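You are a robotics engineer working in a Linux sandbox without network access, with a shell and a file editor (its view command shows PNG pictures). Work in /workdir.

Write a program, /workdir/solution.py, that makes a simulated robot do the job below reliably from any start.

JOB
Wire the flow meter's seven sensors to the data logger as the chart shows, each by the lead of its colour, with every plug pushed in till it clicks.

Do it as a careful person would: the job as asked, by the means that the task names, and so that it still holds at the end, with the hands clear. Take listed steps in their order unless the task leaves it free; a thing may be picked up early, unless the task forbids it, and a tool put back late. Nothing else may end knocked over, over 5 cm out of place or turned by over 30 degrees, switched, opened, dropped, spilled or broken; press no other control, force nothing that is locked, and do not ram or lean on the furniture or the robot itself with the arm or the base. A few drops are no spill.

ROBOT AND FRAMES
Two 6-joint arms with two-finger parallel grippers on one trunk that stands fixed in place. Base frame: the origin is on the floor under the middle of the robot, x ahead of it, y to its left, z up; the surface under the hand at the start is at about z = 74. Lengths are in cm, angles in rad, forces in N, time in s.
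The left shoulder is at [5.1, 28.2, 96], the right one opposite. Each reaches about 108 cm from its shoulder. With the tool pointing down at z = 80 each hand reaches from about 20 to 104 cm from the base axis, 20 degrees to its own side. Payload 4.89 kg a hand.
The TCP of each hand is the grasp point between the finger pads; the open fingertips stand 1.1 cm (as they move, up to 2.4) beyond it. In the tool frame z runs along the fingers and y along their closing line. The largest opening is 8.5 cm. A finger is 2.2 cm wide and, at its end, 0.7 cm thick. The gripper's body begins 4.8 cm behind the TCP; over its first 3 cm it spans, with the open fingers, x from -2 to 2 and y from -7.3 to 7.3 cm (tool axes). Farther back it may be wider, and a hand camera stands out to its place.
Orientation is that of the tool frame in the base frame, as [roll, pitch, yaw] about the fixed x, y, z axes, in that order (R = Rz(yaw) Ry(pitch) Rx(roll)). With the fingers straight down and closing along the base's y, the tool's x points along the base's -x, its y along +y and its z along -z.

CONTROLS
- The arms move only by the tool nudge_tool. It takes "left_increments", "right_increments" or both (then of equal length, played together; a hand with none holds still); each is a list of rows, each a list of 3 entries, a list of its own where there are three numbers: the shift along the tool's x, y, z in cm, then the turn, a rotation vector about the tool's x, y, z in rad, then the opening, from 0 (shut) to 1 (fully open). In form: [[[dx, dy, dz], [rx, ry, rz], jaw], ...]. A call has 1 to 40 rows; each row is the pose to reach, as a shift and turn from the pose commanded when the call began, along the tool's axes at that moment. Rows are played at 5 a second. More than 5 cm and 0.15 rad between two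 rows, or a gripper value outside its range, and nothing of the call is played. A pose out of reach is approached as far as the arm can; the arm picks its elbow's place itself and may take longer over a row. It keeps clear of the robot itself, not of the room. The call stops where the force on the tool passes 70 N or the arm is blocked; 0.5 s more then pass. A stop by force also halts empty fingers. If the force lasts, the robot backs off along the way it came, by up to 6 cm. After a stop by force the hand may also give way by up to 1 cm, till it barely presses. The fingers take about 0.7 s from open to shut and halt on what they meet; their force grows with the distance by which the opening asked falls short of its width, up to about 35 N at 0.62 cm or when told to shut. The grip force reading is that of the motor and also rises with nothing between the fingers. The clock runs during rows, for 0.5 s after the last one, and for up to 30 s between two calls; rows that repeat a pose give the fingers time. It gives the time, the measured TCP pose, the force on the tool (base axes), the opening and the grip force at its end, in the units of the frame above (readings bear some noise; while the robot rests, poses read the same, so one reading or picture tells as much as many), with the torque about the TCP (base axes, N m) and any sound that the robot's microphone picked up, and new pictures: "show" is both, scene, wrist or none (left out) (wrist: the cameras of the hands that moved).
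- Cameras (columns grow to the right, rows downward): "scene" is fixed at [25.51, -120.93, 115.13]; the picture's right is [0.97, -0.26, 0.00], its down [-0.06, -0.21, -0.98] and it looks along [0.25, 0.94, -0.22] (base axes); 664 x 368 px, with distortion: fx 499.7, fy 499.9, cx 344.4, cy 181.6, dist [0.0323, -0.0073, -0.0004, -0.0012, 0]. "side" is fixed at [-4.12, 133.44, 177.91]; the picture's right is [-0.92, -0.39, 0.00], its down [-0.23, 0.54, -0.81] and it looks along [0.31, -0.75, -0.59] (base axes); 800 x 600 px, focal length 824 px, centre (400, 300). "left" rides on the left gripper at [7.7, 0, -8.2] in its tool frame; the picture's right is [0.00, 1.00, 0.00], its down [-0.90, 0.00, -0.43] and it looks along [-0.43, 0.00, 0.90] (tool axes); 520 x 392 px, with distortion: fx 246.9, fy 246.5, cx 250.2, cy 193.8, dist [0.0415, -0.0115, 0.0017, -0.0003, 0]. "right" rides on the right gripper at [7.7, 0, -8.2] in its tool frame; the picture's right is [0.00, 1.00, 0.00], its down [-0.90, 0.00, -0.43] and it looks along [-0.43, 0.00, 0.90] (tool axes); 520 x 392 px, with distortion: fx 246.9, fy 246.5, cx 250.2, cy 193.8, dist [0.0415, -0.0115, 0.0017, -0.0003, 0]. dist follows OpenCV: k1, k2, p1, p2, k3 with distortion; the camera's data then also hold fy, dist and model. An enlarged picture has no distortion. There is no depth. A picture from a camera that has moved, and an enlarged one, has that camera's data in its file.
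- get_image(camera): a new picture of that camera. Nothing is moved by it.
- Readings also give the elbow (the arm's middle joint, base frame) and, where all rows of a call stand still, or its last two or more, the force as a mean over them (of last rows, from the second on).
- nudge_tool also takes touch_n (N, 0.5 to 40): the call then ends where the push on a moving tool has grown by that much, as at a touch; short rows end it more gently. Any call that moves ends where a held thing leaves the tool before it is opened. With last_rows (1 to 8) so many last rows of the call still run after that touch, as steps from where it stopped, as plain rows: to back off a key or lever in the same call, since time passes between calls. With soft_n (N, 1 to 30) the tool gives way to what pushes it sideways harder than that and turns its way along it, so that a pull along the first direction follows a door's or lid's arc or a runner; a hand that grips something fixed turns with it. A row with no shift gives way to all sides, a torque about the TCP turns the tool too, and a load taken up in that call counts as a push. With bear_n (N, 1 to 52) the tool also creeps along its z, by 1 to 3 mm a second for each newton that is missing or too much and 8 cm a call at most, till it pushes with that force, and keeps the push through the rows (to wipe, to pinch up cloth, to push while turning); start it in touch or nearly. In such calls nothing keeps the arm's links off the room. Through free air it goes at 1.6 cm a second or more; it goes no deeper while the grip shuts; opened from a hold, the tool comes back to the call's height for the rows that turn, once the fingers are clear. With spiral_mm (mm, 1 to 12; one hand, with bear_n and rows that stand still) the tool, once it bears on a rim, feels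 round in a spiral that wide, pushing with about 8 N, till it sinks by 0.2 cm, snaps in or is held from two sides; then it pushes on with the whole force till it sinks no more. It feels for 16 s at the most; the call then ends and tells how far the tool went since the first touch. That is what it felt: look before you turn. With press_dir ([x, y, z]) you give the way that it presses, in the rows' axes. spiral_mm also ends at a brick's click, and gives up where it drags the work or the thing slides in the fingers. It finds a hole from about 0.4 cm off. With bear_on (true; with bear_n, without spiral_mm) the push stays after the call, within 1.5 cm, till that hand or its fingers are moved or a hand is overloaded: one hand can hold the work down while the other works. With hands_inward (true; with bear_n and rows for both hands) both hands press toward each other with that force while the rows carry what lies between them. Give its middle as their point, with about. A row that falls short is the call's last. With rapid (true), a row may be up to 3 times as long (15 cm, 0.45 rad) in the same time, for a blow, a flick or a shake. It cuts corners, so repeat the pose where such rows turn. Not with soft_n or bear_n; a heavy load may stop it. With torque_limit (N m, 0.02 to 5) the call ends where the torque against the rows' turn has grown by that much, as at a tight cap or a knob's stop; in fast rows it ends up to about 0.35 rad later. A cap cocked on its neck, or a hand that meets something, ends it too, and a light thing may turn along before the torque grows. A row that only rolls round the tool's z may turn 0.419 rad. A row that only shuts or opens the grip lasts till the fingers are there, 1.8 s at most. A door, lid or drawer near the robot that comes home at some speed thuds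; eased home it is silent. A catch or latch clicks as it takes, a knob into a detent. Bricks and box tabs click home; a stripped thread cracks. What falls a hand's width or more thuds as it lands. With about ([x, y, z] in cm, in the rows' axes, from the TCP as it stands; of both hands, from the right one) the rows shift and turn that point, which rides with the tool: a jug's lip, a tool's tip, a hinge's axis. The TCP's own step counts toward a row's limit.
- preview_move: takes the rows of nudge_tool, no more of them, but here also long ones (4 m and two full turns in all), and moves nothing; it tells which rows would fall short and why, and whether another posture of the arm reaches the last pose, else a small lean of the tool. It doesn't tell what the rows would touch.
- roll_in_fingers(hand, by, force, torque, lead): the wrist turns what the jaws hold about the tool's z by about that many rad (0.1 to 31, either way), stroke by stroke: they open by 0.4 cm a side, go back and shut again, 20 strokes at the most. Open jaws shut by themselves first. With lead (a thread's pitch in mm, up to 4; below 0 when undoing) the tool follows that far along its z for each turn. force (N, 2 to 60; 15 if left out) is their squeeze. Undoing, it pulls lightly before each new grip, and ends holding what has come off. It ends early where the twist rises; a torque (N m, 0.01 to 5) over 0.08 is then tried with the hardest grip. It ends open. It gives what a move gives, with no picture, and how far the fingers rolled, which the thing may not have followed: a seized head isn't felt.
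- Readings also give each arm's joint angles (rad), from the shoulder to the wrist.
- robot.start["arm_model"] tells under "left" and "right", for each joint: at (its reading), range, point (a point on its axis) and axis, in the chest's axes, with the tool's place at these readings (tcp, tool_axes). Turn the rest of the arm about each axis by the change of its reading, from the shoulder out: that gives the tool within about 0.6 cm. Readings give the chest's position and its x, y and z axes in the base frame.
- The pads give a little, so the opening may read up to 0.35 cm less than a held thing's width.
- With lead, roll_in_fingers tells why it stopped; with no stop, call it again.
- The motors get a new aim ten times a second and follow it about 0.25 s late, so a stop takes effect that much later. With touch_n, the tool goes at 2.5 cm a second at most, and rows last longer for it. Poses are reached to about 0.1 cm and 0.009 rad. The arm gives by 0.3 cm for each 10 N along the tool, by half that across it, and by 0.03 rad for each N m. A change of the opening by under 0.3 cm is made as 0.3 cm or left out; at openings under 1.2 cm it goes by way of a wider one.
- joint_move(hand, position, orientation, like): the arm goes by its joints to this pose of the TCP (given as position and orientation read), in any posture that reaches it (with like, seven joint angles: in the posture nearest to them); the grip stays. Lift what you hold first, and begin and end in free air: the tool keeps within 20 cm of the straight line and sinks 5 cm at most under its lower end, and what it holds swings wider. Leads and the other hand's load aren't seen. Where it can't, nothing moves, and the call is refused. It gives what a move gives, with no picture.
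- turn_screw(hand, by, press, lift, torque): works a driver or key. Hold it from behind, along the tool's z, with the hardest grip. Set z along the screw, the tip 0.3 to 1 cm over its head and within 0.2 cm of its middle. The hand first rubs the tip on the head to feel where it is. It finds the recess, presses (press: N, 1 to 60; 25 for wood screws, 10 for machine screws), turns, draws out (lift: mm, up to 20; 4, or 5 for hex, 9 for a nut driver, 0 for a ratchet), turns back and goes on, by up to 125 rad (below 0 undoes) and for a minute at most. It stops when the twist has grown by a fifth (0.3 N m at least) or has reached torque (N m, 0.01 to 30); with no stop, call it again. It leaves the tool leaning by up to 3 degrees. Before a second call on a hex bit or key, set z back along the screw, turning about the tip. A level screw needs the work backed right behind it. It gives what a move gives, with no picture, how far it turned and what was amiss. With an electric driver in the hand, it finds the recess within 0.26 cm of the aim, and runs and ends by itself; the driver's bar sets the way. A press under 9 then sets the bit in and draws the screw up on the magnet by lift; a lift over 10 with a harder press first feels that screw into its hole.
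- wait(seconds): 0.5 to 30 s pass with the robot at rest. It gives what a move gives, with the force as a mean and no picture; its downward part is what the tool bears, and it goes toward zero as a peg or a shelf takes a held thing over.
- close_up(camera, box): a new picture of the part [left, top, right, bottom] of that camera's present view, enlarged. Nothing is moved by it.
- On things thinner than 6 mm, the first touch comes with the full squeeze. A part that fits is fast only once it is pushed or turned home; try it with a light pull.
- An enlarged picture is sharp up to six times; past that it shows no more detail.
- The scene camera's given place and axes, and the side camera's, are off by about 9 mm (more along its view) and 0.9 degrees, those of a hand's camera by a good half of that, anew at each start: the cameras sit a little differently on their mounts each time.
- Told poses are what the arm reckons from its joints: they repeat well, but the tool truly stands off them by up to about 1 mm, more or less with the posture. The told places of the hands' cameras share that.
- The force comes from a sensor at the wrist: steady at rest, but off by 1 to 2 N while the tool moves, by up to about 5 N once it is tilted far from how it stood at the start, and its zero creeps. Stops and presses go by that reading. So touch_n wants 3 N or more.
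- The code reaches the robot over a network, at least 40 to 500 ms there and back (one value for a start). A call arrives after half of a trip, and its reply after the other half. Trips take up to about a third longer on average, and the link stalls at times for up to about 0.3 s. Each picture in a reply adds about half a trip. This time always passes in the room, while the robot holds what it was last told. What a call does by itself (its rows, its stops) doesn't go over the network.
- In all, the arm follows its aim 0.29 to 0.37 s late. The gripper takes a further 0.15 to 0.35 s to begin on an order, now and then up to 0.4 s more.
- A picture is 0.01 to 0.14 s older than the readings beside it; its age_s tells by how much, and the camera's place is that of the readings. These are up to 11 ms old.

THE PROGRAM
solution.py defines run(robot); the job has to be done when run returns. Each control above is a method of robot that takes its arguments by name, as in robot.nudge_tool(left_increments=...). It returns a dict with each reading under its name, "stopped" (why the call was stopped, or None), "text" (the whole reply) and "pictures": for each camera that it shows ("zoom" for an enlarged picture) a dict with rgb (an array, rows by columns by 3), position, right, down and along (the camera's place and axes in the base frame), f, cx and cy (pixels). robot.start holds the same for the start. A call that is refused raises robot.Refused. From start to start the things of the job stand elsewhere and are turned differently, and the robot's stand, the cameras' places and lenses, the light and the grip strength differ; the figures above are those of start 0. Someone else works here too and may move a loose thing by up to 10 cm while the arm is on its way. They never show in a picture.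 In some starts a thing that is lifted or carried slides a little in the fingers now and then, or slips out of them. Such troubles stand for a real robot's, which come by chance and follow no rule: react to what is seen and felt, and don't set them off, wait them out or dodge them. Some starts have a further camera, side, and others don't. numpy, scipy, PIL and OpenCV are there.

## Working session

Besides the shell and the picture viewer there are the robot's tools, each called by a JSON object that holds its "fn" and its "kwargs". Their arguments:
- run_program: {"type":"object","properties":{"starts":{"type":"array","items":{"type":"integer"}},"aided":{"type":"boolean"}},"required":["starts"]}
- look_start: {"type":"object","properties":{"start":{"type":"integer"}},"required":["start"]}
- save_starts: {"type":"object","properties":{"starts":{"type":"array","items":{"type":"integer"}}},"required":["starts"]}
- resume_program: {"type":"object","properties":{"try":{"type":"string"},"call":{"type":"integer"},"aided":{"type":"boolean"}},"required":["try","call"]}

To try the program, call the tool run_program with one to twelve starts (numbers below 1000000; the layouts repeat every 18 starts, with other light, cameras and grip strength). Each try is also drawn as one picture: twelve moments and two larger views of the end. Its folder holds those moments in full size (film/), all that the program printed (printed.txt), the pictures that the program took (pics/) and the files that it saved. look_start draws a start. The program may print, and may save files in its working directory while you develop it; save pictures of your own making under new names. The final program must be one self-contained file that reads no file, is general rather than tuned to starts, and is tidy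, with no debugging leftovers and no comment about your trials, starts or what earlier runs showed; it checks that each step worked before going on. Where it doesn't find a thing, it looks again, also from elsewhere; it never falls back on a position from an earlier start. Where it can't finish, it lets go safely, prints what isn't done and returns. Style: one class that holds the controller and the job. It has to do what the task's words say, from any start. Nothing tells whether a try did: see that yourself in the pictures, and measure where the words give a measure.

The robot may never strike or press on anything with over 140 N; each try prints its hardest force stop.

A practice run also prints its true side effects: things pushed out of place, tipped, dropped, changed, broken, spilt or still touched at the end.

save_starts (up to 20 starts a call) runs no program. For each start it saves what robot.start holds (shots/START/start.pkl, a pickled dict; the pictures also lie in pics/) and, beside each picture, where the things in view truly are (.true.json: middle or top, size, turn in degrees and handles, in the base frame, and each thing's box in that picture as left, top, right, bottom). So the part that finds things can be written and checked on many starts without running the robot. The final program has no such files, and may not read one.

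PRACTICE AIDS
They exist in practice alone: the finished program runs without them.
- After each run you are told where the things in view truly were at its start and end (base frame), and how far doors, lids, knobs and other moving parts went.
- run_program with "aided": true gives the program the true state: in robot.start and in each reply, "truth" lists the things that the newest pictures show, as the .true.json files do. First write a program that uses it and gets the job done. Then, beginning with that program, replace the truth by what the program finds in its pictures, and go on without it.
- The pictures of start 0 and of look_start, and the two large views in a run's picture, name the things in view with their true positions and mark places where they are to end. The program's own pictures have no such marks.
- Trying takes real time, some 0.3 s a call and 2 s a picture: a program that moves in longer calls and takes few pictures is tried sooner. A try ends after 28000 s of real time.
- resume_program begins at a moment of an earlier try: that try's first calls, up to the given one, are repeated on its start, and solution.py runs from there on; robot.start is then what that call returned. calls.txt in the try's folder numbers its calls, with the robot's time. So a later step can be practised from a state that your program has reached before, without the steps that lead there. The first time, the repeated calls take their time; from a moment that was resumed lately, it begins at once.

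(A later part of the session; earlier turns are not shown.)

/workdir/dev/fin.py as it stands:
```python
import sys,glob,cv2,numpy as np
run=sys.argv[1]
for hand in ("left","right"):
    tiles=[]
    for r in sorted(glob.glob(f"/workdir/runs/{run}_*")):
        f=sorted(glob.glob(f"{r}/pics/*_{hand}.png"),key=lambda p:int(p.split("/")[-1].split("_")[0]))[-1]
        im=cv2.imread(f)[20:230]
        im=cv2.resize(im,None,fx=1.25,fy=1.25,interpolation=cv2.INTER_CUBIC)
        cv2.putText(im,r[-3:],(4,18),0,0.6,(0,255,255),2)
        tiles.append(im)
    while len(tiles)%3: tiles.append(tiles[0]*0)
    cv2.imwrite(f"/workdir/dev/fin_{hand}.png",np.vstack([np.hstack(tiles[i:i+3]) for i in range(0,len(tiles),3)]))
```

View /workdir/dev/fin_right.png

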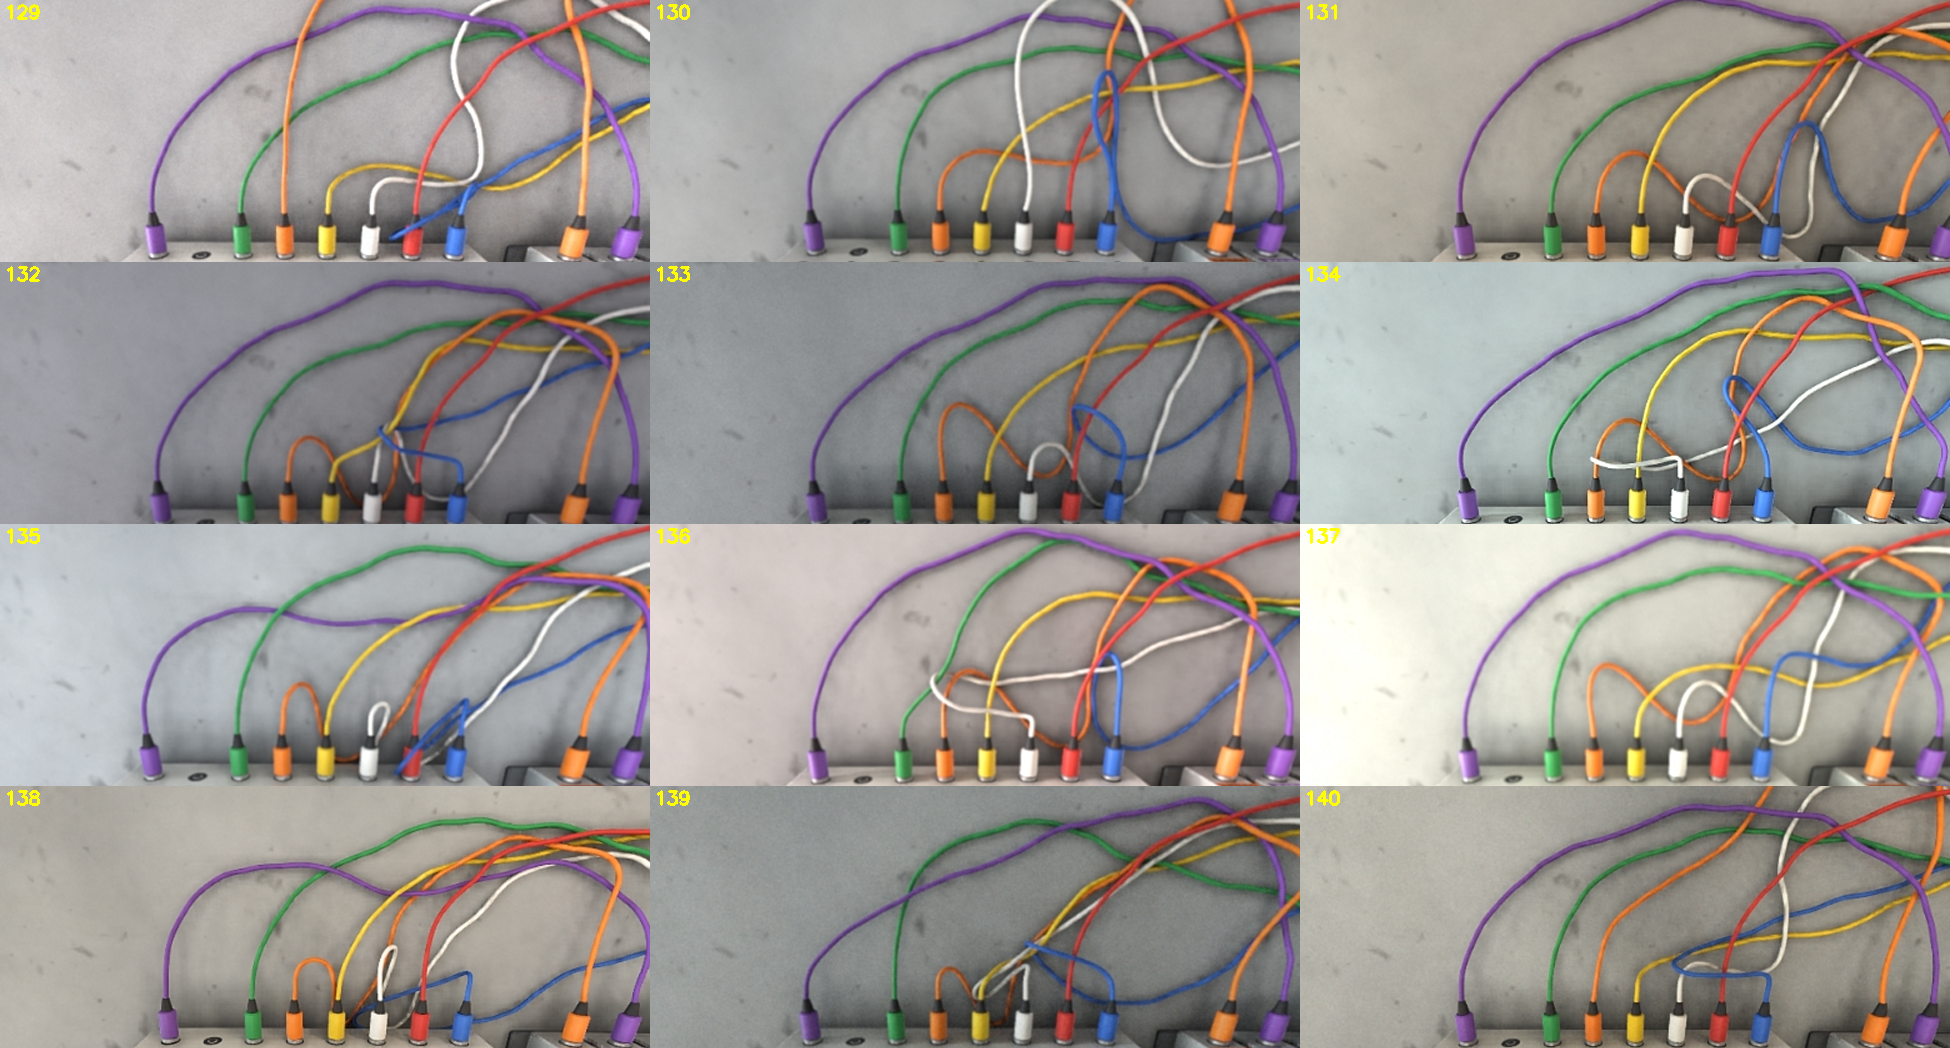

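View /workdir/dev/fin_left.png

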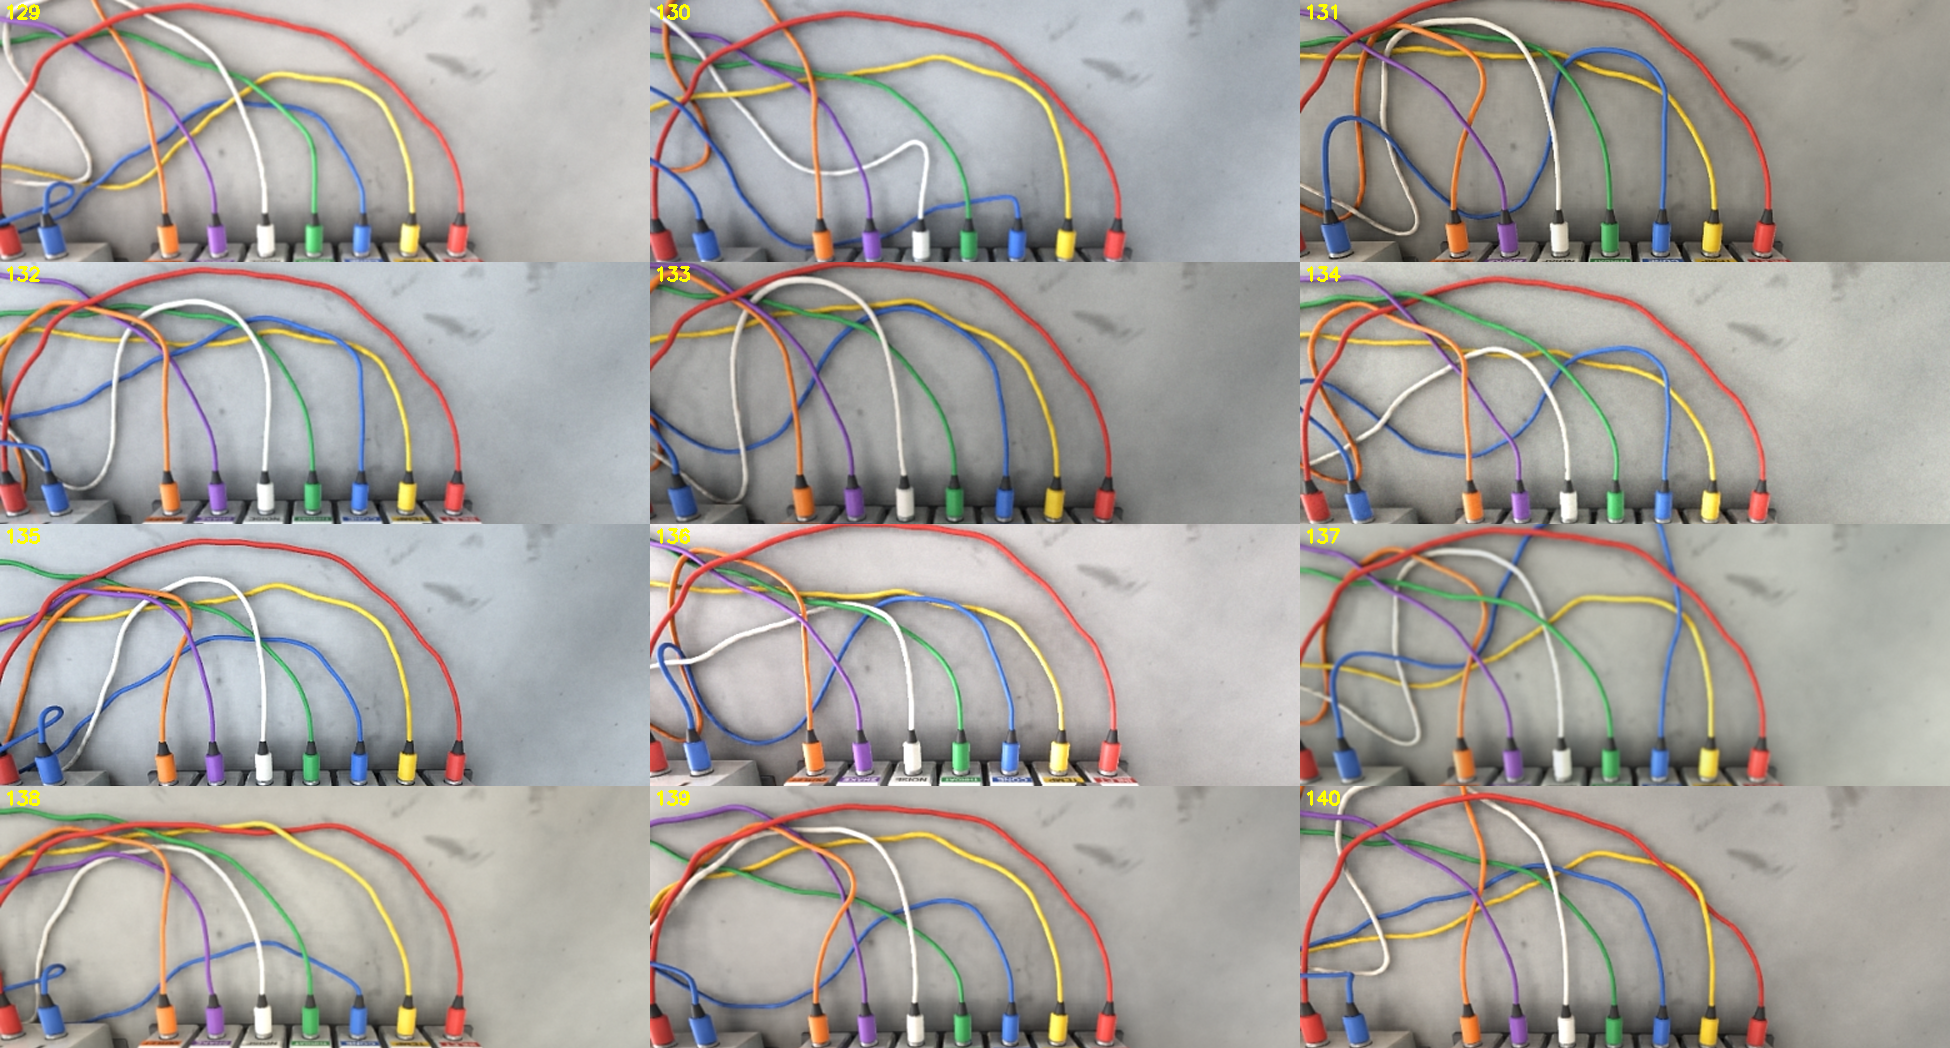

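{"fn": "run_program", "kwargs": {"starts": [141,142,143,144,145,146,147,148,149,150,151,152]}}

```text
start 141: the program ran to its end; ended at 850 s after 311 calls; force stops 0; side effects: none; picture: runs/048_start141/film.png
truly, at the start (base frame, cm): red lead middle [50.9, -14.5, 74.2]; red plug middle [49.9, 17.5, 74.7], turned -178.0 degrees; red plug middle [52.0, -46.4, 74.7], turned 2.0 degrees; yellow lead middle [63.1, -0.3, 74.3]; yellow plug middle [67.5, 31.1, 74.7], turned 174.0 degrees; yellow plug middle [59.1, -31.5, 74.7], turned 4.0 degrees; blue lead middle [69.2, -23.0, 74.2]; blue plug middle [68.5, 9.0, 74.7], turned -179.0 degrees; blue plug middle [69.9, -55.0, 74.7], turned 1.0 degrees; green lead middle [57.4, -14.0, 74.2]; green plug middle [57.4, 18.0, 74.7], turned 180.0 degrees; green plug middle [57.4, -46.0, 74.7], turned 0.0 degrees; white lead middle [65.9, -8.0, 74.2]; white plug middle [65.6, 23.9, 74.8], turned -179.0 degrees; white plug middle [65.8, -40.0, 74.7], turned 0.0 degrees; purple lead middle [55.1, -7.1, 74.2]
truly, at the end (base frame, cm): red lead middle [57.7, 0.8, 75.3]; red plug middle [71.0, 21.5, 77.6], turned 91.0 degrees; red plug middle [71.0, -19.7, 77.6], turned 91.0 degrees; yellow lead middle [59.1, -4.3, 75.2]; yellow plug middle [71.0, 17.0, 77.6], turned 91.0 degrees; yellow plug middle [71.0, -27.5, 77.6], turned 90.0 degrees; blue lead middle [66.2, -7.1, 75.5]; blue plug middle [71.0, 12.5, 77.6], turned 93.0 degrees; blue plug middle [71.0, -15.9, 77.6], turned 92.0 degrees; green lead middle [58.4, -14.0, 75.3]; green plug middle [71.0, 8.0, 77.6], turned 91.0 degrees; green plug middle [71.0, -35.3, 77.6], turned 90.0 degrees; white lead middle [66.1, -8.4, 75.2];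 white plug middle [71.0, 3.5, 77.6], turned 90.0 degrees; white plug middle [71.0, -23.7, 77.6], turned -86.0 degrees; purple lead middle [58.1, -21.0, 75.2]
All seven plugs have clicked home in the flow meter.
All seven plugs have clicked home in the data logger.

start 142: the program ran to its end; ended at 817 s after 346 calls; force stops 0; side effects: none; picture: runs/048_start142/film.png
truly, at the start (base frame, cm): red lead middle [61.4, -19.4, 74.2]; red plug middle [62.1, 12.2, 74.7], turned -179.0 degrees; red plug middle [64.7, -50.9, 74.7], turned 2.0 degrees; yellow lead middle [71.0, 1.6, 74.2]; yellow plug middle [71.8, 33.6, 74.7], turned 179.0 degrees; yellow plug middle [70.6, -30.3, 74.7], turned -1.0 degrees; blue lead middle [78.1, -20.2, 74.2]; blue plug middle [81.3, 11.3, 74.7], turned 162.0 degrees; blue plug middle [78.1, -52.2, 74.7], turned 0.0 degrees; green lead middle [66.0, -12.2, 74.2]; green plug middle [67.4, 19.8, 74.7], turned 177.0 degrees; green plug middle [66.0, -44.1, 74.7], turned 7.0 degrees; white lead middle [76.6, -0.7, 74.2]; white plug middle [77.4, 31.2, 74.7], turned 178.0 degrees; white plug middle [75.8, -32.7, 74.7], turned -2.0 degrees; purple lead middle [63.3, -2.6, 74.3]
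truly, at the end (base frame, cm): red lead middle [67.6, 6.0, 75.4]; red plug middle [81.0, 26.5, 77.6], turned 93.0 degrees; red plug middle [80.9, -14.7, 77.6], turned 90.0 degrees; yellow lead middle [69.7, 0.8, 75.1]; yellow plug middle [81.0, 22.0, 77.6], turned 93.0 degrees; yellow plug middle [81.0, -22.5, 77.6], turned 91.0 degrees; blue lead middle [68.1, -0.4, 75.4]; blue plug middle [81.0, 17.5, 77.6], turned 93.0 degrees; blue plug middle [81.0, -10.9, 77.6], turned 92.0 degrees; green lead middle [68.7, -9.4, 75.2]; green plug middle [81.0, 13.0, 77.6], turned 93.0 degrees; green plug middle [80.9, -30.3, 77.6], turned 90.0 degrees; white lead middle [75.6, -5.1, 75.5]; white plug middle [81.0, 8.5, 77.6], turned 91.0 degrees; white plug middle [81.0, -18.7, 77.6], turned -91.0 degrees; purple lead middle [68.4, -15.7, 75.3]
All seven plugs have clicked home in the flow meter.
All seven plugs have clicked home in the data logger.

start 143: the program ran to its end; ended at 918 s after 366 calls; force stops 0; side effects: none; picture: runs/048_start143/film.png
truly, at the start (base frame, cm): red lead middle [54.3, -10.6, 74.2]; red plug middle [52.3, 21.3, 74.7], turned -177.0 degrees; red plug middle [56.3, -42.6, 74.7], turned 3.0 degrees; yellow lead middle [59.4, 3.3, 74.2]; yellow plug middle [58.9, 35.3, 74.7], turned -179.0 degrees; yellow plug middle [60.0, -28.6, 74.7], turned 1.0 degrees; blue lead middle [72.6, -17.4, 74.3]; blue plug middle [67.6, 14.2, 74.7], turned -170.0 degrees; blue plug middle [76.3, -49.1, 74.7], turned 7.0 degrees; green lead middle [69.4, 7.7, 74.2]; green plug middle [70.0, 39.1, 74.7], turned 180.0 degrees; green plug middle [70.0, -23.5, 74.7], turned 10.0 degrees; white lead middle [64.2, 5.1, 74.2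]; white plug middle [63.0, 37.0, 74.7], turned -178.0 degrees; white plug middle [65.3, -26.9, 74.7], turned 2.0 degrees; purple lead middle [52.0, -1.2, 74.2]
truly, at the end (base frame, cm): red lead middle [57.7, 11.1, 75.2]; red plug middle [70.9, 31.5, 77.6], turned 93.0 degrees; red plug middle [71.0, -9.7, 77.6], turned 91.0 degrees; yellow lead middle [59.5, 3.6, 75.2]; yellow plug middle [71.0, 27.0, 77.6], turned 92.0 degrees; yellow plug middle [71.0, -17.5, 77.6], turned 93.0 degrees; blue lead middle [65.7, 0.6, 75.7]; blue plug middle [70.9, 22.5, 77.6], turned 90.0 degrees; blue plug middle [71.0, -5.8, 77.6], turned 90.0 degrees; green lead middle [63.3, -0.6, 75.4]; green plug middle [70.9, 18.0, 77.5], turned 93.0 degrees; green plug middle [71.0, -25.3, 77.6], turned -94.0 degrees; white lead middle [62.4, 2.9, 75.9]; white plug middle [71.0, 13.5, 77.6], turned 92.0 degrees; white plug middle [71.0, -13.6, 77.6], turned 90.0 degrees; purple lead middle [57.8, -12.7, 75.6]
All seven plugs have clicked home in the flow meter.
All seven plugs have clicked home in the data logger.

start 144: the program ran to its end; ended at 807 s after 337 calls; force stops 0; side effects: none; picture: runs/048_start144/film.png
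truly, at the start (base frame, cm): red lead middle [45.5, -1.7, 74.2]; red plug middle [45.6, 30.3, 74.7], turned 180.0 degrees; red plug middle [45.3, -33.7, 74.7], turned 0.0 degrees; yellow lead middle [54.3, 7.6, 74.2]; yellow plug middle [54.8, 39.5, 74.7], turned 179.0 degrees; yellow plug middle [53.9, -24.4, 74.7], turned -1.0 degrees; blue lead middle [62.8, -6.4, 74.2]; blue plug middle [63.5, 25.6, 74.7], turned 179.0 degrees; blue plug middle [62.1, -38.4, 74.7], turned -1.0 degrees; green lead middle [52.0, 0.7, 74.2]; green plug middle [52.0, 32.7, 74.7], turned -180.0 degrees; green plug middle [52.1, -31.3, 74.7], turned 0.0 degrees; white lead middle [60.8, 7.0, 74.2]; white plug middle [60.8, 39.0, 74.7], turned 180.0 degrees; white plug middle [60.8, -25.0, 74.7], turned 0.0 degrees; purple lead middle [50.4, 8.6, 74.2]
truly, at the end (base frame, cm): red lead middle [52.7, 15.9, 75.2]; red plug middle [66.0, 36.5, 77.6], turned 93.0 degrees; red plug middle [66.0, -4.7, 77.6], turned 93.0 degrees; yellow lead middle [54.7, 9.3, 75.1]; yellow plug middle [66.0, 32.0, 77.6], turned 92.0 degrees; yellow plug middle [66.0, -12.6, 77.6], turned 93.0 degrees; blue lead middle [59.6, 10.3, 75.2]; blue plug middle [66.0, 27.5, 77.6], turned 92.0 degrees; blue plug middle [66.0, -0.9, 77.6], turned 88.0 degrees; green lead middle [53.7, 1.1, 75.1]; green plug middle [66.0, 23.0, 77.6], turned 91.0 degrees; green plug middle [66.0, -20.3, 77.6], turned 92.0 degrees; white lead middle [57.6, 3.0, 75.2]; white plug middle [66.0, 18.5, 77.6], turned 92.0 degrees; white plug middle [66.0, -8.7, 77.6], turned 93.0 degrees; purple lead middle [52.9, -6.8, 75.2]
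All seven plugs have clicked home in the flow meter.
All seven plugs have clicked home in the data logger.

start 145: the program ran to its end; ended at 774 s after 318 calls; force stops 0; side effects: none; picture: runs/048_start145/film.png
truly, at the start (base frame, cm): red lead middle [39.0, -20.4, 74.2]; red plug middle [40.2, 11.5, 74.7], turned 180.0 degrees; red plug middle [39.9, -52.1, 74.7], turned 5.0 degrees; yellow lead middle [61.1, 1.2, 74.2]; yellow plug middle [60.0, 33.2, 74.7], turned -175.0 degrees; yellow plug middle [61.7, -30.7, 74.7], turned 2.0 degrees; blue lead middle [60.0, -7.5, 74.2]; blue plug middle [58.7, 24.5, 74.7], turned -177.0 degrees; blue plug middle [60.8, -39.4, 74.7], turned 1.0 degrees; green lead middle [48.1, -7.3, 74.2]; green plug middle [47.7, 24.7, 74.7], turned -179.0 degrees; green plug middle [48.5, -39.3, 74.7], turned 0.0 degrees; white lead middle [55.4, -1.4, 74.2]; white plug middle [55.3, 30.6, 74.7], turned -180.0 degrees; white plug middle [55.5, -33.4, 74.7], turned 0.0 degrees; purple lead middle [42.3, -12.6, 74.2]
truly, at the end (base frame, cm): red lead middle [47.6, 5.9, 75.6]; red plug middle [61.0, 26.5, 77.6], turned 93.0 degrees; red plug middle [61.0, -14.7, 77.6], turned 92.0 degrees; yellow lead middle [53.9, 0.9, 75.0]; yellow plug middle [61.0, 22.0, 77.6], turned 93.0 degrees; yellow plug middle [61.0, -22.6, 77.6], turned 93.0 degrees; blue lead middle [53.7, 2.8, 75.1]; blue plug middle [61.0, 17.5, 77.6], turned 93.0 degrees; blue plug middle [61.0, -10.9, 77.6], turned 93.0 degrees; green lead middle [48.1, -8.0, 75.3]; green plug middle [61.0, 13.0, 77.6], turned 93.0 degrees; green plug middle [61.0, -30.3, 77.6], turned 92.0 degrees; white lead middle [51.6, -3.6, 75.0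]; white plug middle [61.0, 8.5, 77.6], turned 93.0 degrees; white plug middle [61.0, -18.7, 77.6], turned 93.0 degrees; purple lead middle [48.0, -16.3, 75.5]
All seven plugs have clicked home in the flow meter.
All seven plugs have clicked home in the data logger.

start 146: the program ran to its end; ended at 1006 s after 353 calls; force stops 0; side effects: none; picture: runs/048_start146/film.png
truly, at the start (base frame, cm): red lead middle [61.9, -9.4, 74.2]; red plug middle [60.8, 22.6, 74.7], turned -178.0 degrees; red plug middle [62.9, -41.3, 74.7], turned 2.0 degrees; yellow lead middle [70.1, -2.6, 74.2]; yellow plug middle [69.3, 29.4, 74.7], turned -179.0 degrees; yellow plug middle [71.0, -34.6, 74.7], turned 1.0 degrees; blue lead middle [78.9, -10.2, 74.2]; blue plug middle [79.0, 21.8, 74.7], turned 180.0 degrees; blue plug middle [78.9, -42.2, 74.7], turned 0.0 degrees; green lead middle [67.4, -9.0, 74.2]; green plug middle [67.4, 23.0, 74.7], turned 180.0 degrees; green plug middle [67.4, -41.0, 74.7], turned 0.0 degrees; white lead middle [76.4, -2.0, 74.2]; white plug middle [77.1, 30.0, 74.7], turned 178.0 degrees; white plug middle [75.5, -34.0, 74.7], turned -2.0 degrees; purple lead middle [63.3, -1.6, 74.2]
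truly, at the end (base frame, cm): red lead middle [67.6, 5.9, 75.3]; red plug middle [81.0, 26.5, 77.6], turned 93.0 degrees; red plug middle [81.0, -14.7, 77.6], turned 90.0 degrees; yellow lead middle [69.8, -0.8, 75.1]; yellow plug middle [81.0, 22.0, 77.6], turned 92.0 degrees; yellow plug middle [81.0, -22.5, 77.6], turned 92.0 degrees; blue lead middle [74.9, 1.4, 75.1]; blue plug middle [81.0, 17.5, 77.6], turned 93.0 degrees; blue plug middle [81.0, -10.9, 77.6], turned 97.0 degrees; green lead middle [68.9, -8.0, 75.2]; green plug middle [81.0, 13.0, 77.6], turned 92.0 degrees; green plug middle [81.0, -30.3, 77.6], turned 92.0 degrees; white lead middle [73.2, -4.3, 75.2]; white plug middle [81.0, 8.5, 77.6], turned 91.0 degrees; white plug middle [81.0, -18.7, 77.6], turned -92.0 degrees; purple lead middle [67.9, -17.4, 75.3]
All seven plugs have clicked home in the flow meter.
All seven plugs have clicked home in the data logger.

start 147: the program ran to its end; ended at 924 s after 376 calls; force stops 0; side effects: none; picture: runs/048_start147/film.png
truly, at the start (base frame, cm): red lead middle [61.9, -1.7, 74.2]; red plug middle [62.5, 30.3, 74.7], turned 179.0 degrees; red plug middle [61.3, -33.7, 74.7], turned -1.0 degrees; yellow lead middle [75.4, 14.3, 74.3]; yellow plug middle [69.1, 45.5, 74.7], turned -168.0 degrees; yellow plug middle [81.6, -16.5, 74.7], turned -7.0 degrees; blue lead middle [79.3, 0.6, 74.2]; blue plug middle [79.5, 32.3, 74.7], turned 172.0 degrees; blue plug middle [80.5, -30.9, 74.7], turned 13.0 degrees; green lead middle [68.7, 6.6, 74.2]; green plug middle [68.1, 38.5, 74.7], turned -179.0 degrees; green plug middle [69.4, -25.4, 74.7], turned 1.0 degrees; white lead middle [76.4, 6.6, 74.3];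 white plug middle [77.3, 38.5, 74.7], turned 178.0 degrees; white plug middle [76.4, -25.2, 74.7], turned -1.0 degrees; purple lead middle [64.2, 8.4, 74.2]
truly, at the end (base frame, cm): red lead middle [67.7, 15.9, 75.4]; red plug middle [81.0, 36.5, 77.6], turned 93.0 degrees; red plug middle [81.0, -4.7, 77.6], turned 91.0 degrees; yellow lead middle [71.8, 11.6, 75.0]; yellow plug middle [81.0, 32.0, 77.6], turned 93.0 degrees; yellow plug middle [81.0, -12.5, 77.6], turned 92.0 degrees; blue lead middle [76.5, 6.3, 76.0]; blue plug middle [81.0, 27.5, 77.6], turned 92.0 degrees; blue plug middle [80.9, -0.9, 77.6], turned -88.0 degrees; green lead middle [68.0, 1.5, 75.4]; green plug middle [81.0, 23.0, 77.6], turned 93.0 degrees; green plug middle [81.0, -20.3, 77.6], turned 91.0 degrees; white lead middle [67.3, 3.6, 75.2]; white plug middle [81.0, 18.5, 77.6], turned 93.0 degrees; white plug middle [81.0, -8.7, 77.6], turned 92.0 degrees; purple lead middle [68.3, -6.5, 75.4]
All seven plugs have clicked home in the flow meter.
All seven plugs have clicked home in the data logger.

start 148: the program ran to its end; ended at 838 s after 342 calls; force stops 0; side effects: none; picture: runs/048_start148/film.png
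truly, at the start (base frame, cm): red lead middle [46.2, -4.5, 74.2]; red plug middle [44.7, 27.4, 74.7], turned -177.0 degrees; red plug middle [47.8, -36.5, 74.7], turned 3.0 degrees; yellow lead middle [59.9, 13.1, 74.3]; yellow plug middle [54.2, 44.5, 74.7], turned -171.0 degrees; yellow plug middle [64.8, -18.4, 74.7], turned 5.0 degrees; blue lead middle [66.0, -3.1, 74.2]; blue plug middle [65.1, 28.8, 74.7], turned -178.0 degrees; blue plug middle [66.9, -35.1, 74.7], turned 2.0 degrees; green lead middle [52.4, 1.0, 74.2]; green plug middle [52.4, 33.0, 74.7], turned 180.0 degrees; green plug middle [52.4, -31.0, 74.7], turned 0.0 degrees; white lead middle [60.7, 9.5, 74.3]; white plug middle [61.7, 40.8, 74.7], turned 180.0 degrees; white plug middle [60.1, -21.8, 74.7], turned 9.0 degrees; purple lead middle [50.1, 10.0, 74.2]
truly, at the end (base frame, cm): red lead middle [53.0, 14.7, 75.3]; red plug middle [66.0, 36.5, 77.6], turned 93.0 degrees; red plug middle [66.0, -4.7, 77.6], turned 92.0 degrees; yellow lead middle [57.9, 12.1, 75.1]; yellow plug middle [66.0, 32.0, 77.6], turned 93.0 degrees; yellow plug middle [66.0, -12.6, 77.6], turned -92.0 degrees; blue lead middle [60.8, 7.2, 75.6]; blue plug middle [66.0, 27.5, 77.6], turned 93.0 degrees; blue plug middle [66.0, -0.9, 77.6], turned 91.0 degrees; green lead middle [53.9, 0.8, 75.1]; green plug middle [66.0, 23.0, 77.6], turned 93.0 degrees; green plug middle [66.0, -20.4, 77.6], turned 90.0 degrees; white lead middle [57.4, 3.7, 75.4]; white plug middle [66.0, 18.5, 77.6], turned 89.0 degrees; white plug middle [66.0, -8.6, 77.6], turned -90.0 degrees; purple lead middle [53.0, -6.5, 75.2]
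All seven plugs have clicked home in the flow meter.
All seven plugs have clicked home in the data logger.

start 149: the program ran to its end; ended at 805 s after 310 calls; force stops 0; side effects: none; picture: runs/048_start149/film.png
truly, at the start (base frame, cm): red lead middle [56.6, -8.6, 74.2]; red plug middle [55.0, 23.2, 74.7], turned -168.0 degrees; red plug middle [56.1, -40.6, 74.7], turned -1.0 degrees; yellow lead middle [63.7, 4.7, 74.2]; yellow plug middle [63.4, 36.6, 74.7], turned -179.0 degrees; yellow plug middle [64.1, -27.3, 74.7], turned 0.0 degrees; blue lead middle [74.2, -7.7, 74.2]; blue plug middle [72.9, 24.3, 74.7], turned -178.0 degrees; blue plug middle [75.6, -39.6, 74.7], turned 2.0 degrees; green lead middle [62.1, -4.7, 74.2]; green plug middle [62.1, 27.3, 74.7], turned 180.0 degrees; green plug middle [62.0, -36.7, 74.7], turned -1.0 degrees; white lead middle [70.4, 2.1, 74.2]; white plug middle [70.6, 34.1, 74.7], turned 179.0 degrees; white plug middle [70.1, -29.9, 74.7], turned -1.0 degrees; purple lead middle [58.1, -1.8, 74.2]
truly, at the end (base frame, cm): red lead middle [62.6, 10.9, 75.3]; red plug middle [75.9, 31.5, 77.6], turned 93.0 degrees; red plug middle [76.0, -9.7, 77.6], turned 93.0 degrees; yellow lead middle [64.3, 4.7, 75.1]; yellow plug middle [75.9, 27.0, 77.6], turned 94.0 degrees; yellow plug middle [76.0, -17.5, 77.6], turned 93.0 degrees; blue lead middle [68.3, 9.2, 75.2]; blue plug middle [75.9, 22.5, 77.6], turned 93.0 degrees; blue plug middle [76.0, -5.8, 77.6], turned 93.0 degrees; green lead middle [63.7, -3.5, 75.1]; green plug middle [75.9, 18.0, 77.6], turned 94.0 degrees; green plug middle [76.0, -25.3, 77.6], turned 93.0 degrees; white lead middle [67.9, 1.1, 75.2]; white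 plug middle [76.0, 13.5, 77.6], turned 92.0 degrees; white plug middle [76.0, -13.6, 77.6], turned 91.0 degrees; purple lead middle [62.9, -12.6, 75.3]
All seven plugs have clicked home in the flow meter.
All seven plugs have clicked home in the data logger.

start 150: the program ran to its end; ended at 1226 s after 464 calls; force stops 0; side effects: none; picture: runs/048_start150/film.png
truly, at the start (base frame, cm): red lead middle [51.8, -12.7, 74.2]; red plug middle [51.9, 19.2, 74.7], turned 180.0 degrees; red plug middle [51.8, -44.7, 74.7], turned 0.0 degrees; yellow lead middle [60.2, -3.0, 74.2]; yellow plug middle [60.2, 29.0, 74.7], turned -180.0 degrees; yellow plug middle [60.2, -35.0, 74.7], turned 0.0 degrees; blue lead middle [68.9, -12.0, 74.3]; blue plug middle [65.5, 19.3, 74.8], turned -163.0 degrees; blue plug middle [68.1, -43.9, 74.7], turned -1.0 degrees; green lead middle [57.2, -9.3, 74.2]; green plug middle [57.5, 22.7, 74.7], turned 179.0 degrees; green plug middle [56.8, -41.2, 74.7], turned -1.0 degrees; white lead middle [66.9, -4.3, 74.2]; white plug middle [68.6, 27.5, 74.7], turned -179.0 degrees; white plug middle [66.7, -36.0, 74.7], turned -2.0 degrees; purple lead middle [54.3, -2.5, 74.2]
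truly, at the end (base frame, cm): red lead middle [57.7, 5.7, 75.3]; red plug middle [70.9, 26.5, 77.6], turned 93.0 degrees; red plug middle [71.0, -14.7, 77.5], turned 94.0 degrees; yellow lead middle [58.7, -0.3, 75.1]; yellow plug middle [70.9, 22.0, 77.6], turned 93.0 degrees; yellow plug middle [71.0, -22.5, 77.6], turned 91.0 degrees; blue lead middle [65.5, -4.7, 75.4]; blue plug middle [71.0, 17.5, 77.6], turned 93.0 degrees; blue plug middle [71.0, -10.9, 77.6], turned -89.0 degrees; green lead middle [58.4, -8.4, 75.5]; green plug middle [71.0, 13.0, 77.5], turned 94.0 degrees; green plug middle [71.0, -30.3, 77.6], turned 93.0 degrees; white lead middle [65.0, -9.5, 75.3]; white plug middle [71.0, 8.6, 77.6], turned 91.0 degrees; white plug middle [71.0, -18.6, 77.6], turned -92.0 degrees; purple lead middle [58.2, -15.8, 75.3]
All seven plugs have clicked home in the flow meter.
All seven plugs have clicked home in the data logger.

start 151: the program ran to its end; ended at 790 s after 330 calls; force stops 0; side effects: none; picture: runs/048_start151/film.png
truly, at the start (base frame, cm): red lead middle [56.5, -11.6, 74.2]; red plug middle [54.8, 20.4, 74.7], turned -177.0 degrees; red plug middle [58.1, -43.5, 74.7], turned 3.0 degrees; yellow lead middle [68.4, 4.3, 74.2]; yellow plug middle [72.4, 35.6, 74.7], turned -172.0 degrees; yellow plug middle [68.2, -26.6, 74.7], turned 23.0 degrees; blue lead middle [73.5, -10.5, 74.2]; blue plug middle [73.3, 21.4, 74.7], turned 180.0 degrees; blue plug middle [74.2, -42.1, 74.7], turned 9.0 degrees; green lead middle [63.7, -8.4, 74.2]; green plug middle [64.1, 23.6, 74.7], turned 175.0 degrees; green plug middle [64.5, -40.3, 74.7], turned 1.0 degrees; white lead middle [71.5, -1.2, 74.4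]; white plug middle [67.5, 30.5, 74.7], turned 179.0 degrees; white plug middle [76.0, -32.7, 74.7], turned -1.0 degrees; purple lead middle [61.1, 2.1, 74.2]
truly, at the end (base frame, cm): red lead middle [62.6, 6.1, 75.3]; red plug middle [75.9, 26.5, 77.6], turned 93.0 degrees; red plug middle [76.0, -14.7, 77.6], turned 92.0 degrees; yellow lead middle [64.2, 0.9, 75.1]; yellow plug middle [76.0, 22.0, 77.6], turned 92.0 degrees; yellow plug middle [76.0, -22.5, 77.6], turned 92.0 degrees; blue lead middle [67.2, 1.8, 75.1]; blue plug middle [76.0, 17.5, 77.6], turned 90.0 degrees; blue plug middle [76.0, -10.8, 77.6], turned -88.0 degrees; green lead middle [63.6, -8.4, 75.3]; green plug middle [76.0, 13.0, 77.6], turned 91.0 degrees; green plug middle [76.0, -30.3, 77.6], turned 90.0 degrees; white lead middle [67.9, -3.2, 75.4]; white plug middle [76.0, 8.5, 77.6], turned 90.0 degrees; white plug middle [76.0, -18.6, 77.6], turned -90.0 degrees; purple lead middle [63.0, -16.3, 75.2]
All seven plugs have clicked home in the flow meter.
All seven plugs have clicked home in the data logger.

start 152: the program ran to its end; ended at 912 s after 394 calls; force stops 0; side effects: none; picture: runs/048_start152/film.png
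truly, at the start (base frame, cm): red lead middle [49.9, -15.7, 74.2]; red plug middle [46.3, 16.0, 74.7], turned -174.0 degrees; red plug middle [52.6, -47.5, 74.7], turned 5.0 degrees; yellow lead middle [54.5, -2.0, 74.2]; yellow plug middle [54.6, 30.0, 74.7], turned -180.0 degrees; yellow plug middle [54.6, -33.9, 74.7], turned 0.0 degrees; blue lead middle [61.8, -15.9, 74.3]; blue plug middle [66.3, 15.2, 74.7], turned 154.0 degrees; blue plug middle [60.3, -47.8, 74.7], turned -4.0 degrees; green lead middle [50.2, -12.9, 74.4]; green plug middle [51.5, 18.0, 74.7], turned -167.0 degrees; green plug middle [48.3, -43.8, 74.7], turned 12.0 degrees; white lead middle [64.7, -4.3, 74.2]; white plug middle [62.5, 27.1, 74.7], turned 168.0 degrees; white plug middle [66.2, -36.1, 74.7], turned 3.0 degrees; purple lead middle [51.5, 0.8, 74.4]
truly, at the end (base frame, cm): red lead middle [53.4, 4.7, 75.2]; red plug middle [66.0, 26.5, 77.6], turned 93.0 degrees; red plug middle [66.0, -14.8, 77.6], turned 92.0 degrees; yellow lead middle [54.1, -0.6, 75.1]; yellow plug middle [66.0, 22.0, 77.6], turned 93.0 degrees; yellow plug middle [66.0, -22.5, 77.6], turned 92.0 degrees; blue lead middle [60.2, 1.4, 75.2]; blue plug middle [66.0, 17.5, 77.6], turned 92.0 degrees; blue plug middle [66.0, -10.9, 77.6], turned 92.0 degrees; green lead middle [53.3, -9.3, 75.2]; green plug middle [66.0, 13.0, 77.6], turned 93.0 degrees; green plug middle [66.0, -30.3, 77.6], turned 93.0 degrees; white lead middle [62.4, -9.7, 75.4]; white plug middle [66.0, 8.5, 77.6], turned 91.0 degrees; white plug middle [66.0, -18.6, 77.6], turned -91.0 degrees; purple lead middle [53.5, -17.0, 75.2]
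All seven plugs have clicked home in the flow meter.
All seven plugs have clicked home in the data logger.
```

```bash
cd /workdir; python3 dev/fin.py 048; for r in runs/047_* runs/048_*; do echo -n "${r: -3}:$(ls $r/pics/*_zoom.png | wc -l) "; cmp -s $r/solution.py solution.py || echo DIFF; done; echo; cat runs/048_start150/pics/$(ls runs/048_start150/pics | grep zoom.json | sed -n 3p); ls /workdir
```

```text
129:15 130:15 131:15 132:15 133:15 134:15 135:15 136:15 137:16 138:15 139:15 140:16 141:15 142:15 143:15 144:15 145:15 146:15 147:15 148:15 149:15 150:15 151:15 152:15 
{"position": [58.87, 8.5, 86.67], "right": [-0.0021, 1.0, -0.003], "down": [0.82, 0.0034, 0.5725], "along": [0.5725, -0.0012, -0.82], "f": 796.1, "cx": 257.3, "cy": 38.6, "age_s": 0.029}__pycache__
dev
pics
runs
shots
solution.py
start0
```

View /workdir/dev/fin_right.png

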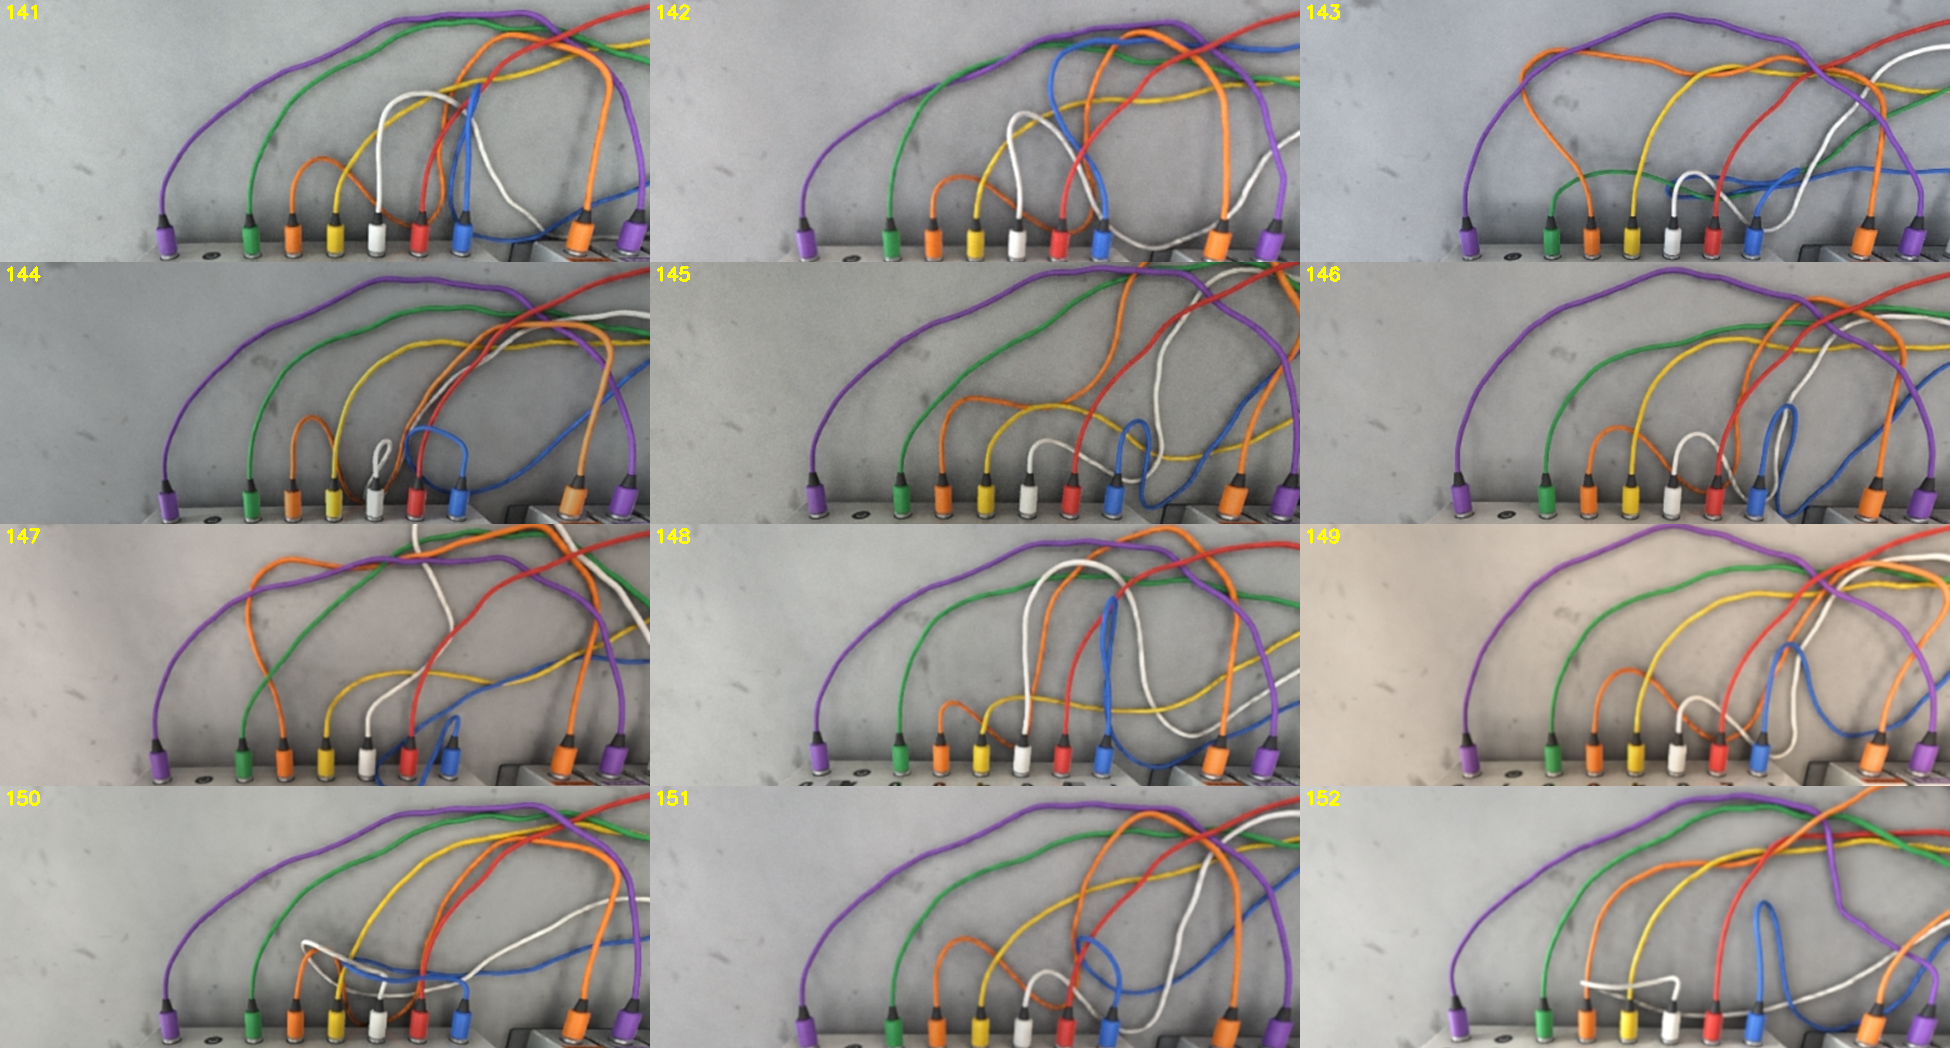

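View /workdir/dev/fin_left.png

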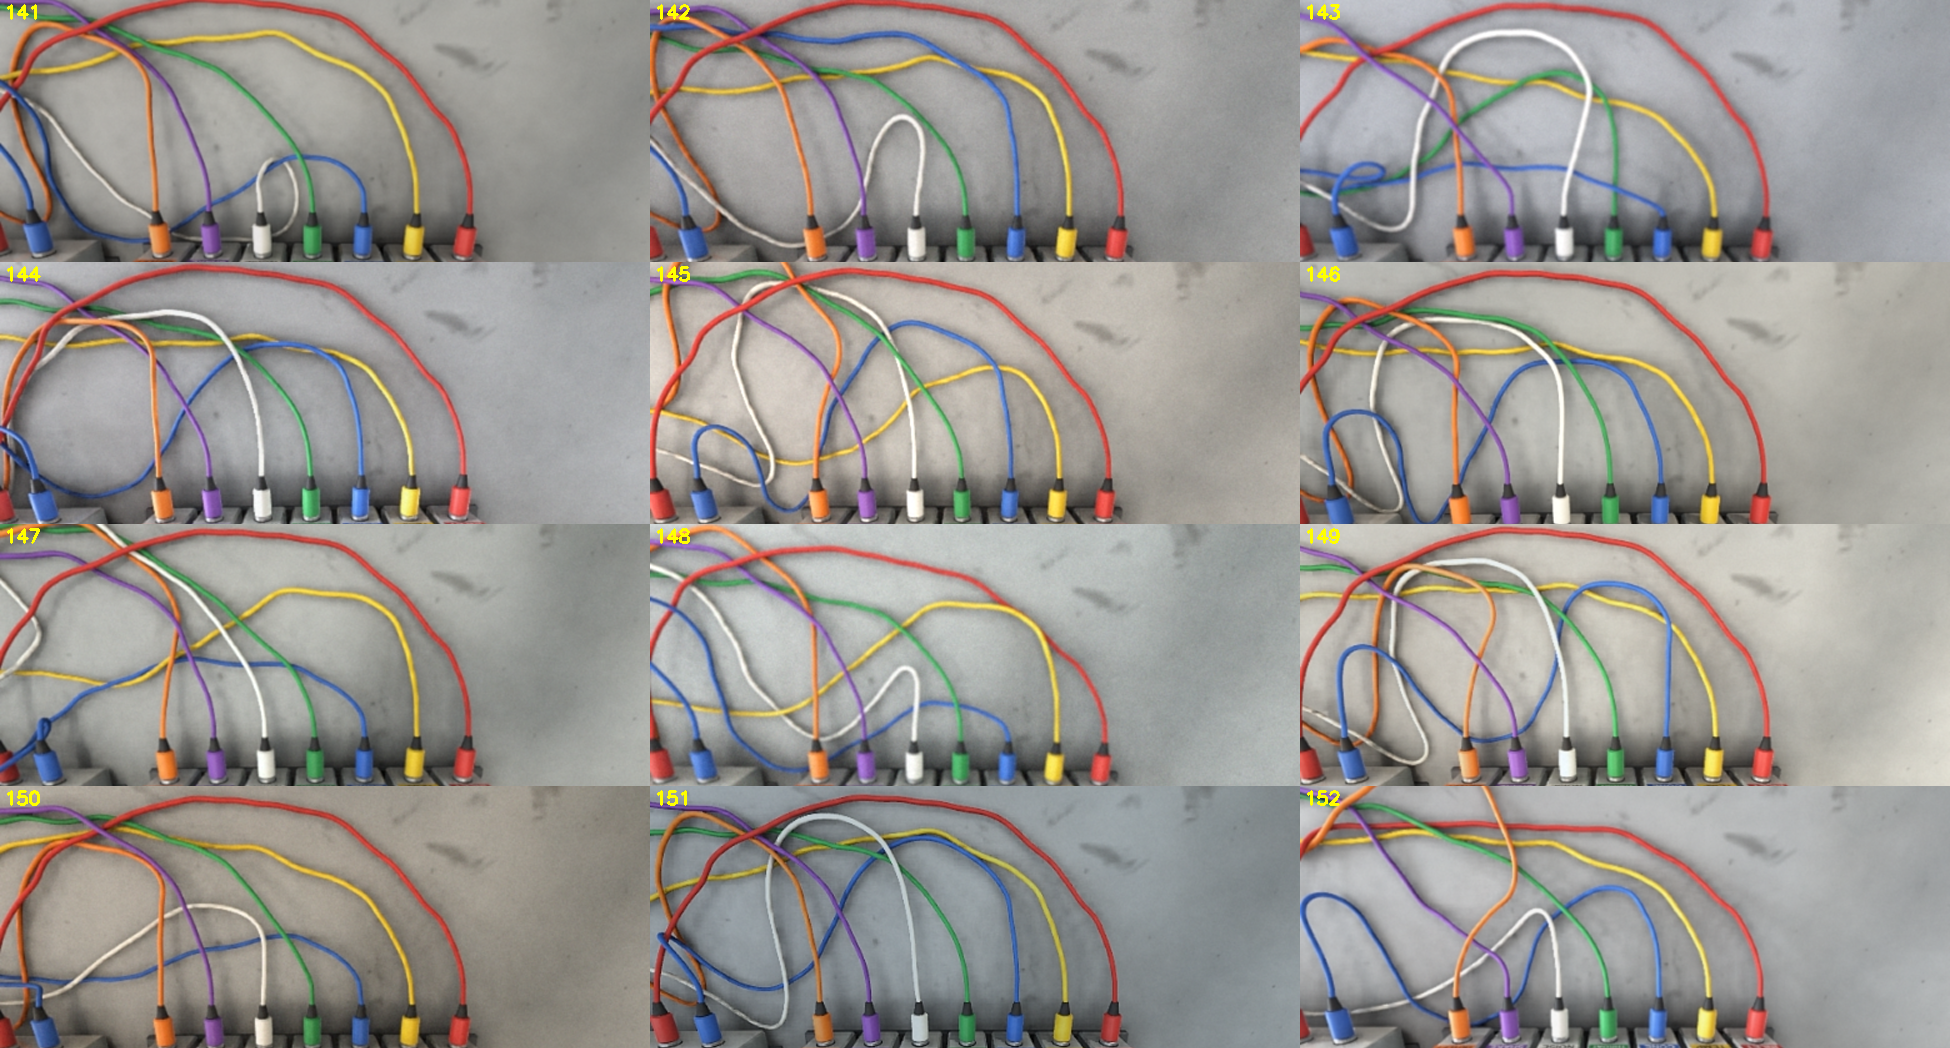

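```bash
cd /workdir; python3 - <<'E'
import glob,cv2,numpy as np
rows=[]
for s in (137,140):
    fs=sorted(glob.glob(f"runs/047_start{s}/pics/*_zoom.png"))
    t=[]
    for f in fs:
        im=cv2.resize(cv2.imread(f),(230,173),interpolation=cv2.INTER_AREA)
        cv2.putText(im,f"{s} {f.split('/')[-1][:3]}",(3,14),0,0.5,(0,255,255),1); t.append(im)
    rows+=[np.hstack(t[:8]),np.hstack(t[8:16])]
cv2.imwrite("dev/show.png",np.vstack(rows))
E
grep -nE "#" solution.py | grep -iE "start|trial|run [0-9]|earlier run|debug" ; grep -c "^class " solution.py; tail -5 solution.py
```

```text
1
        self.leave()


def run(robot):
    Wiring(robot).run()
```

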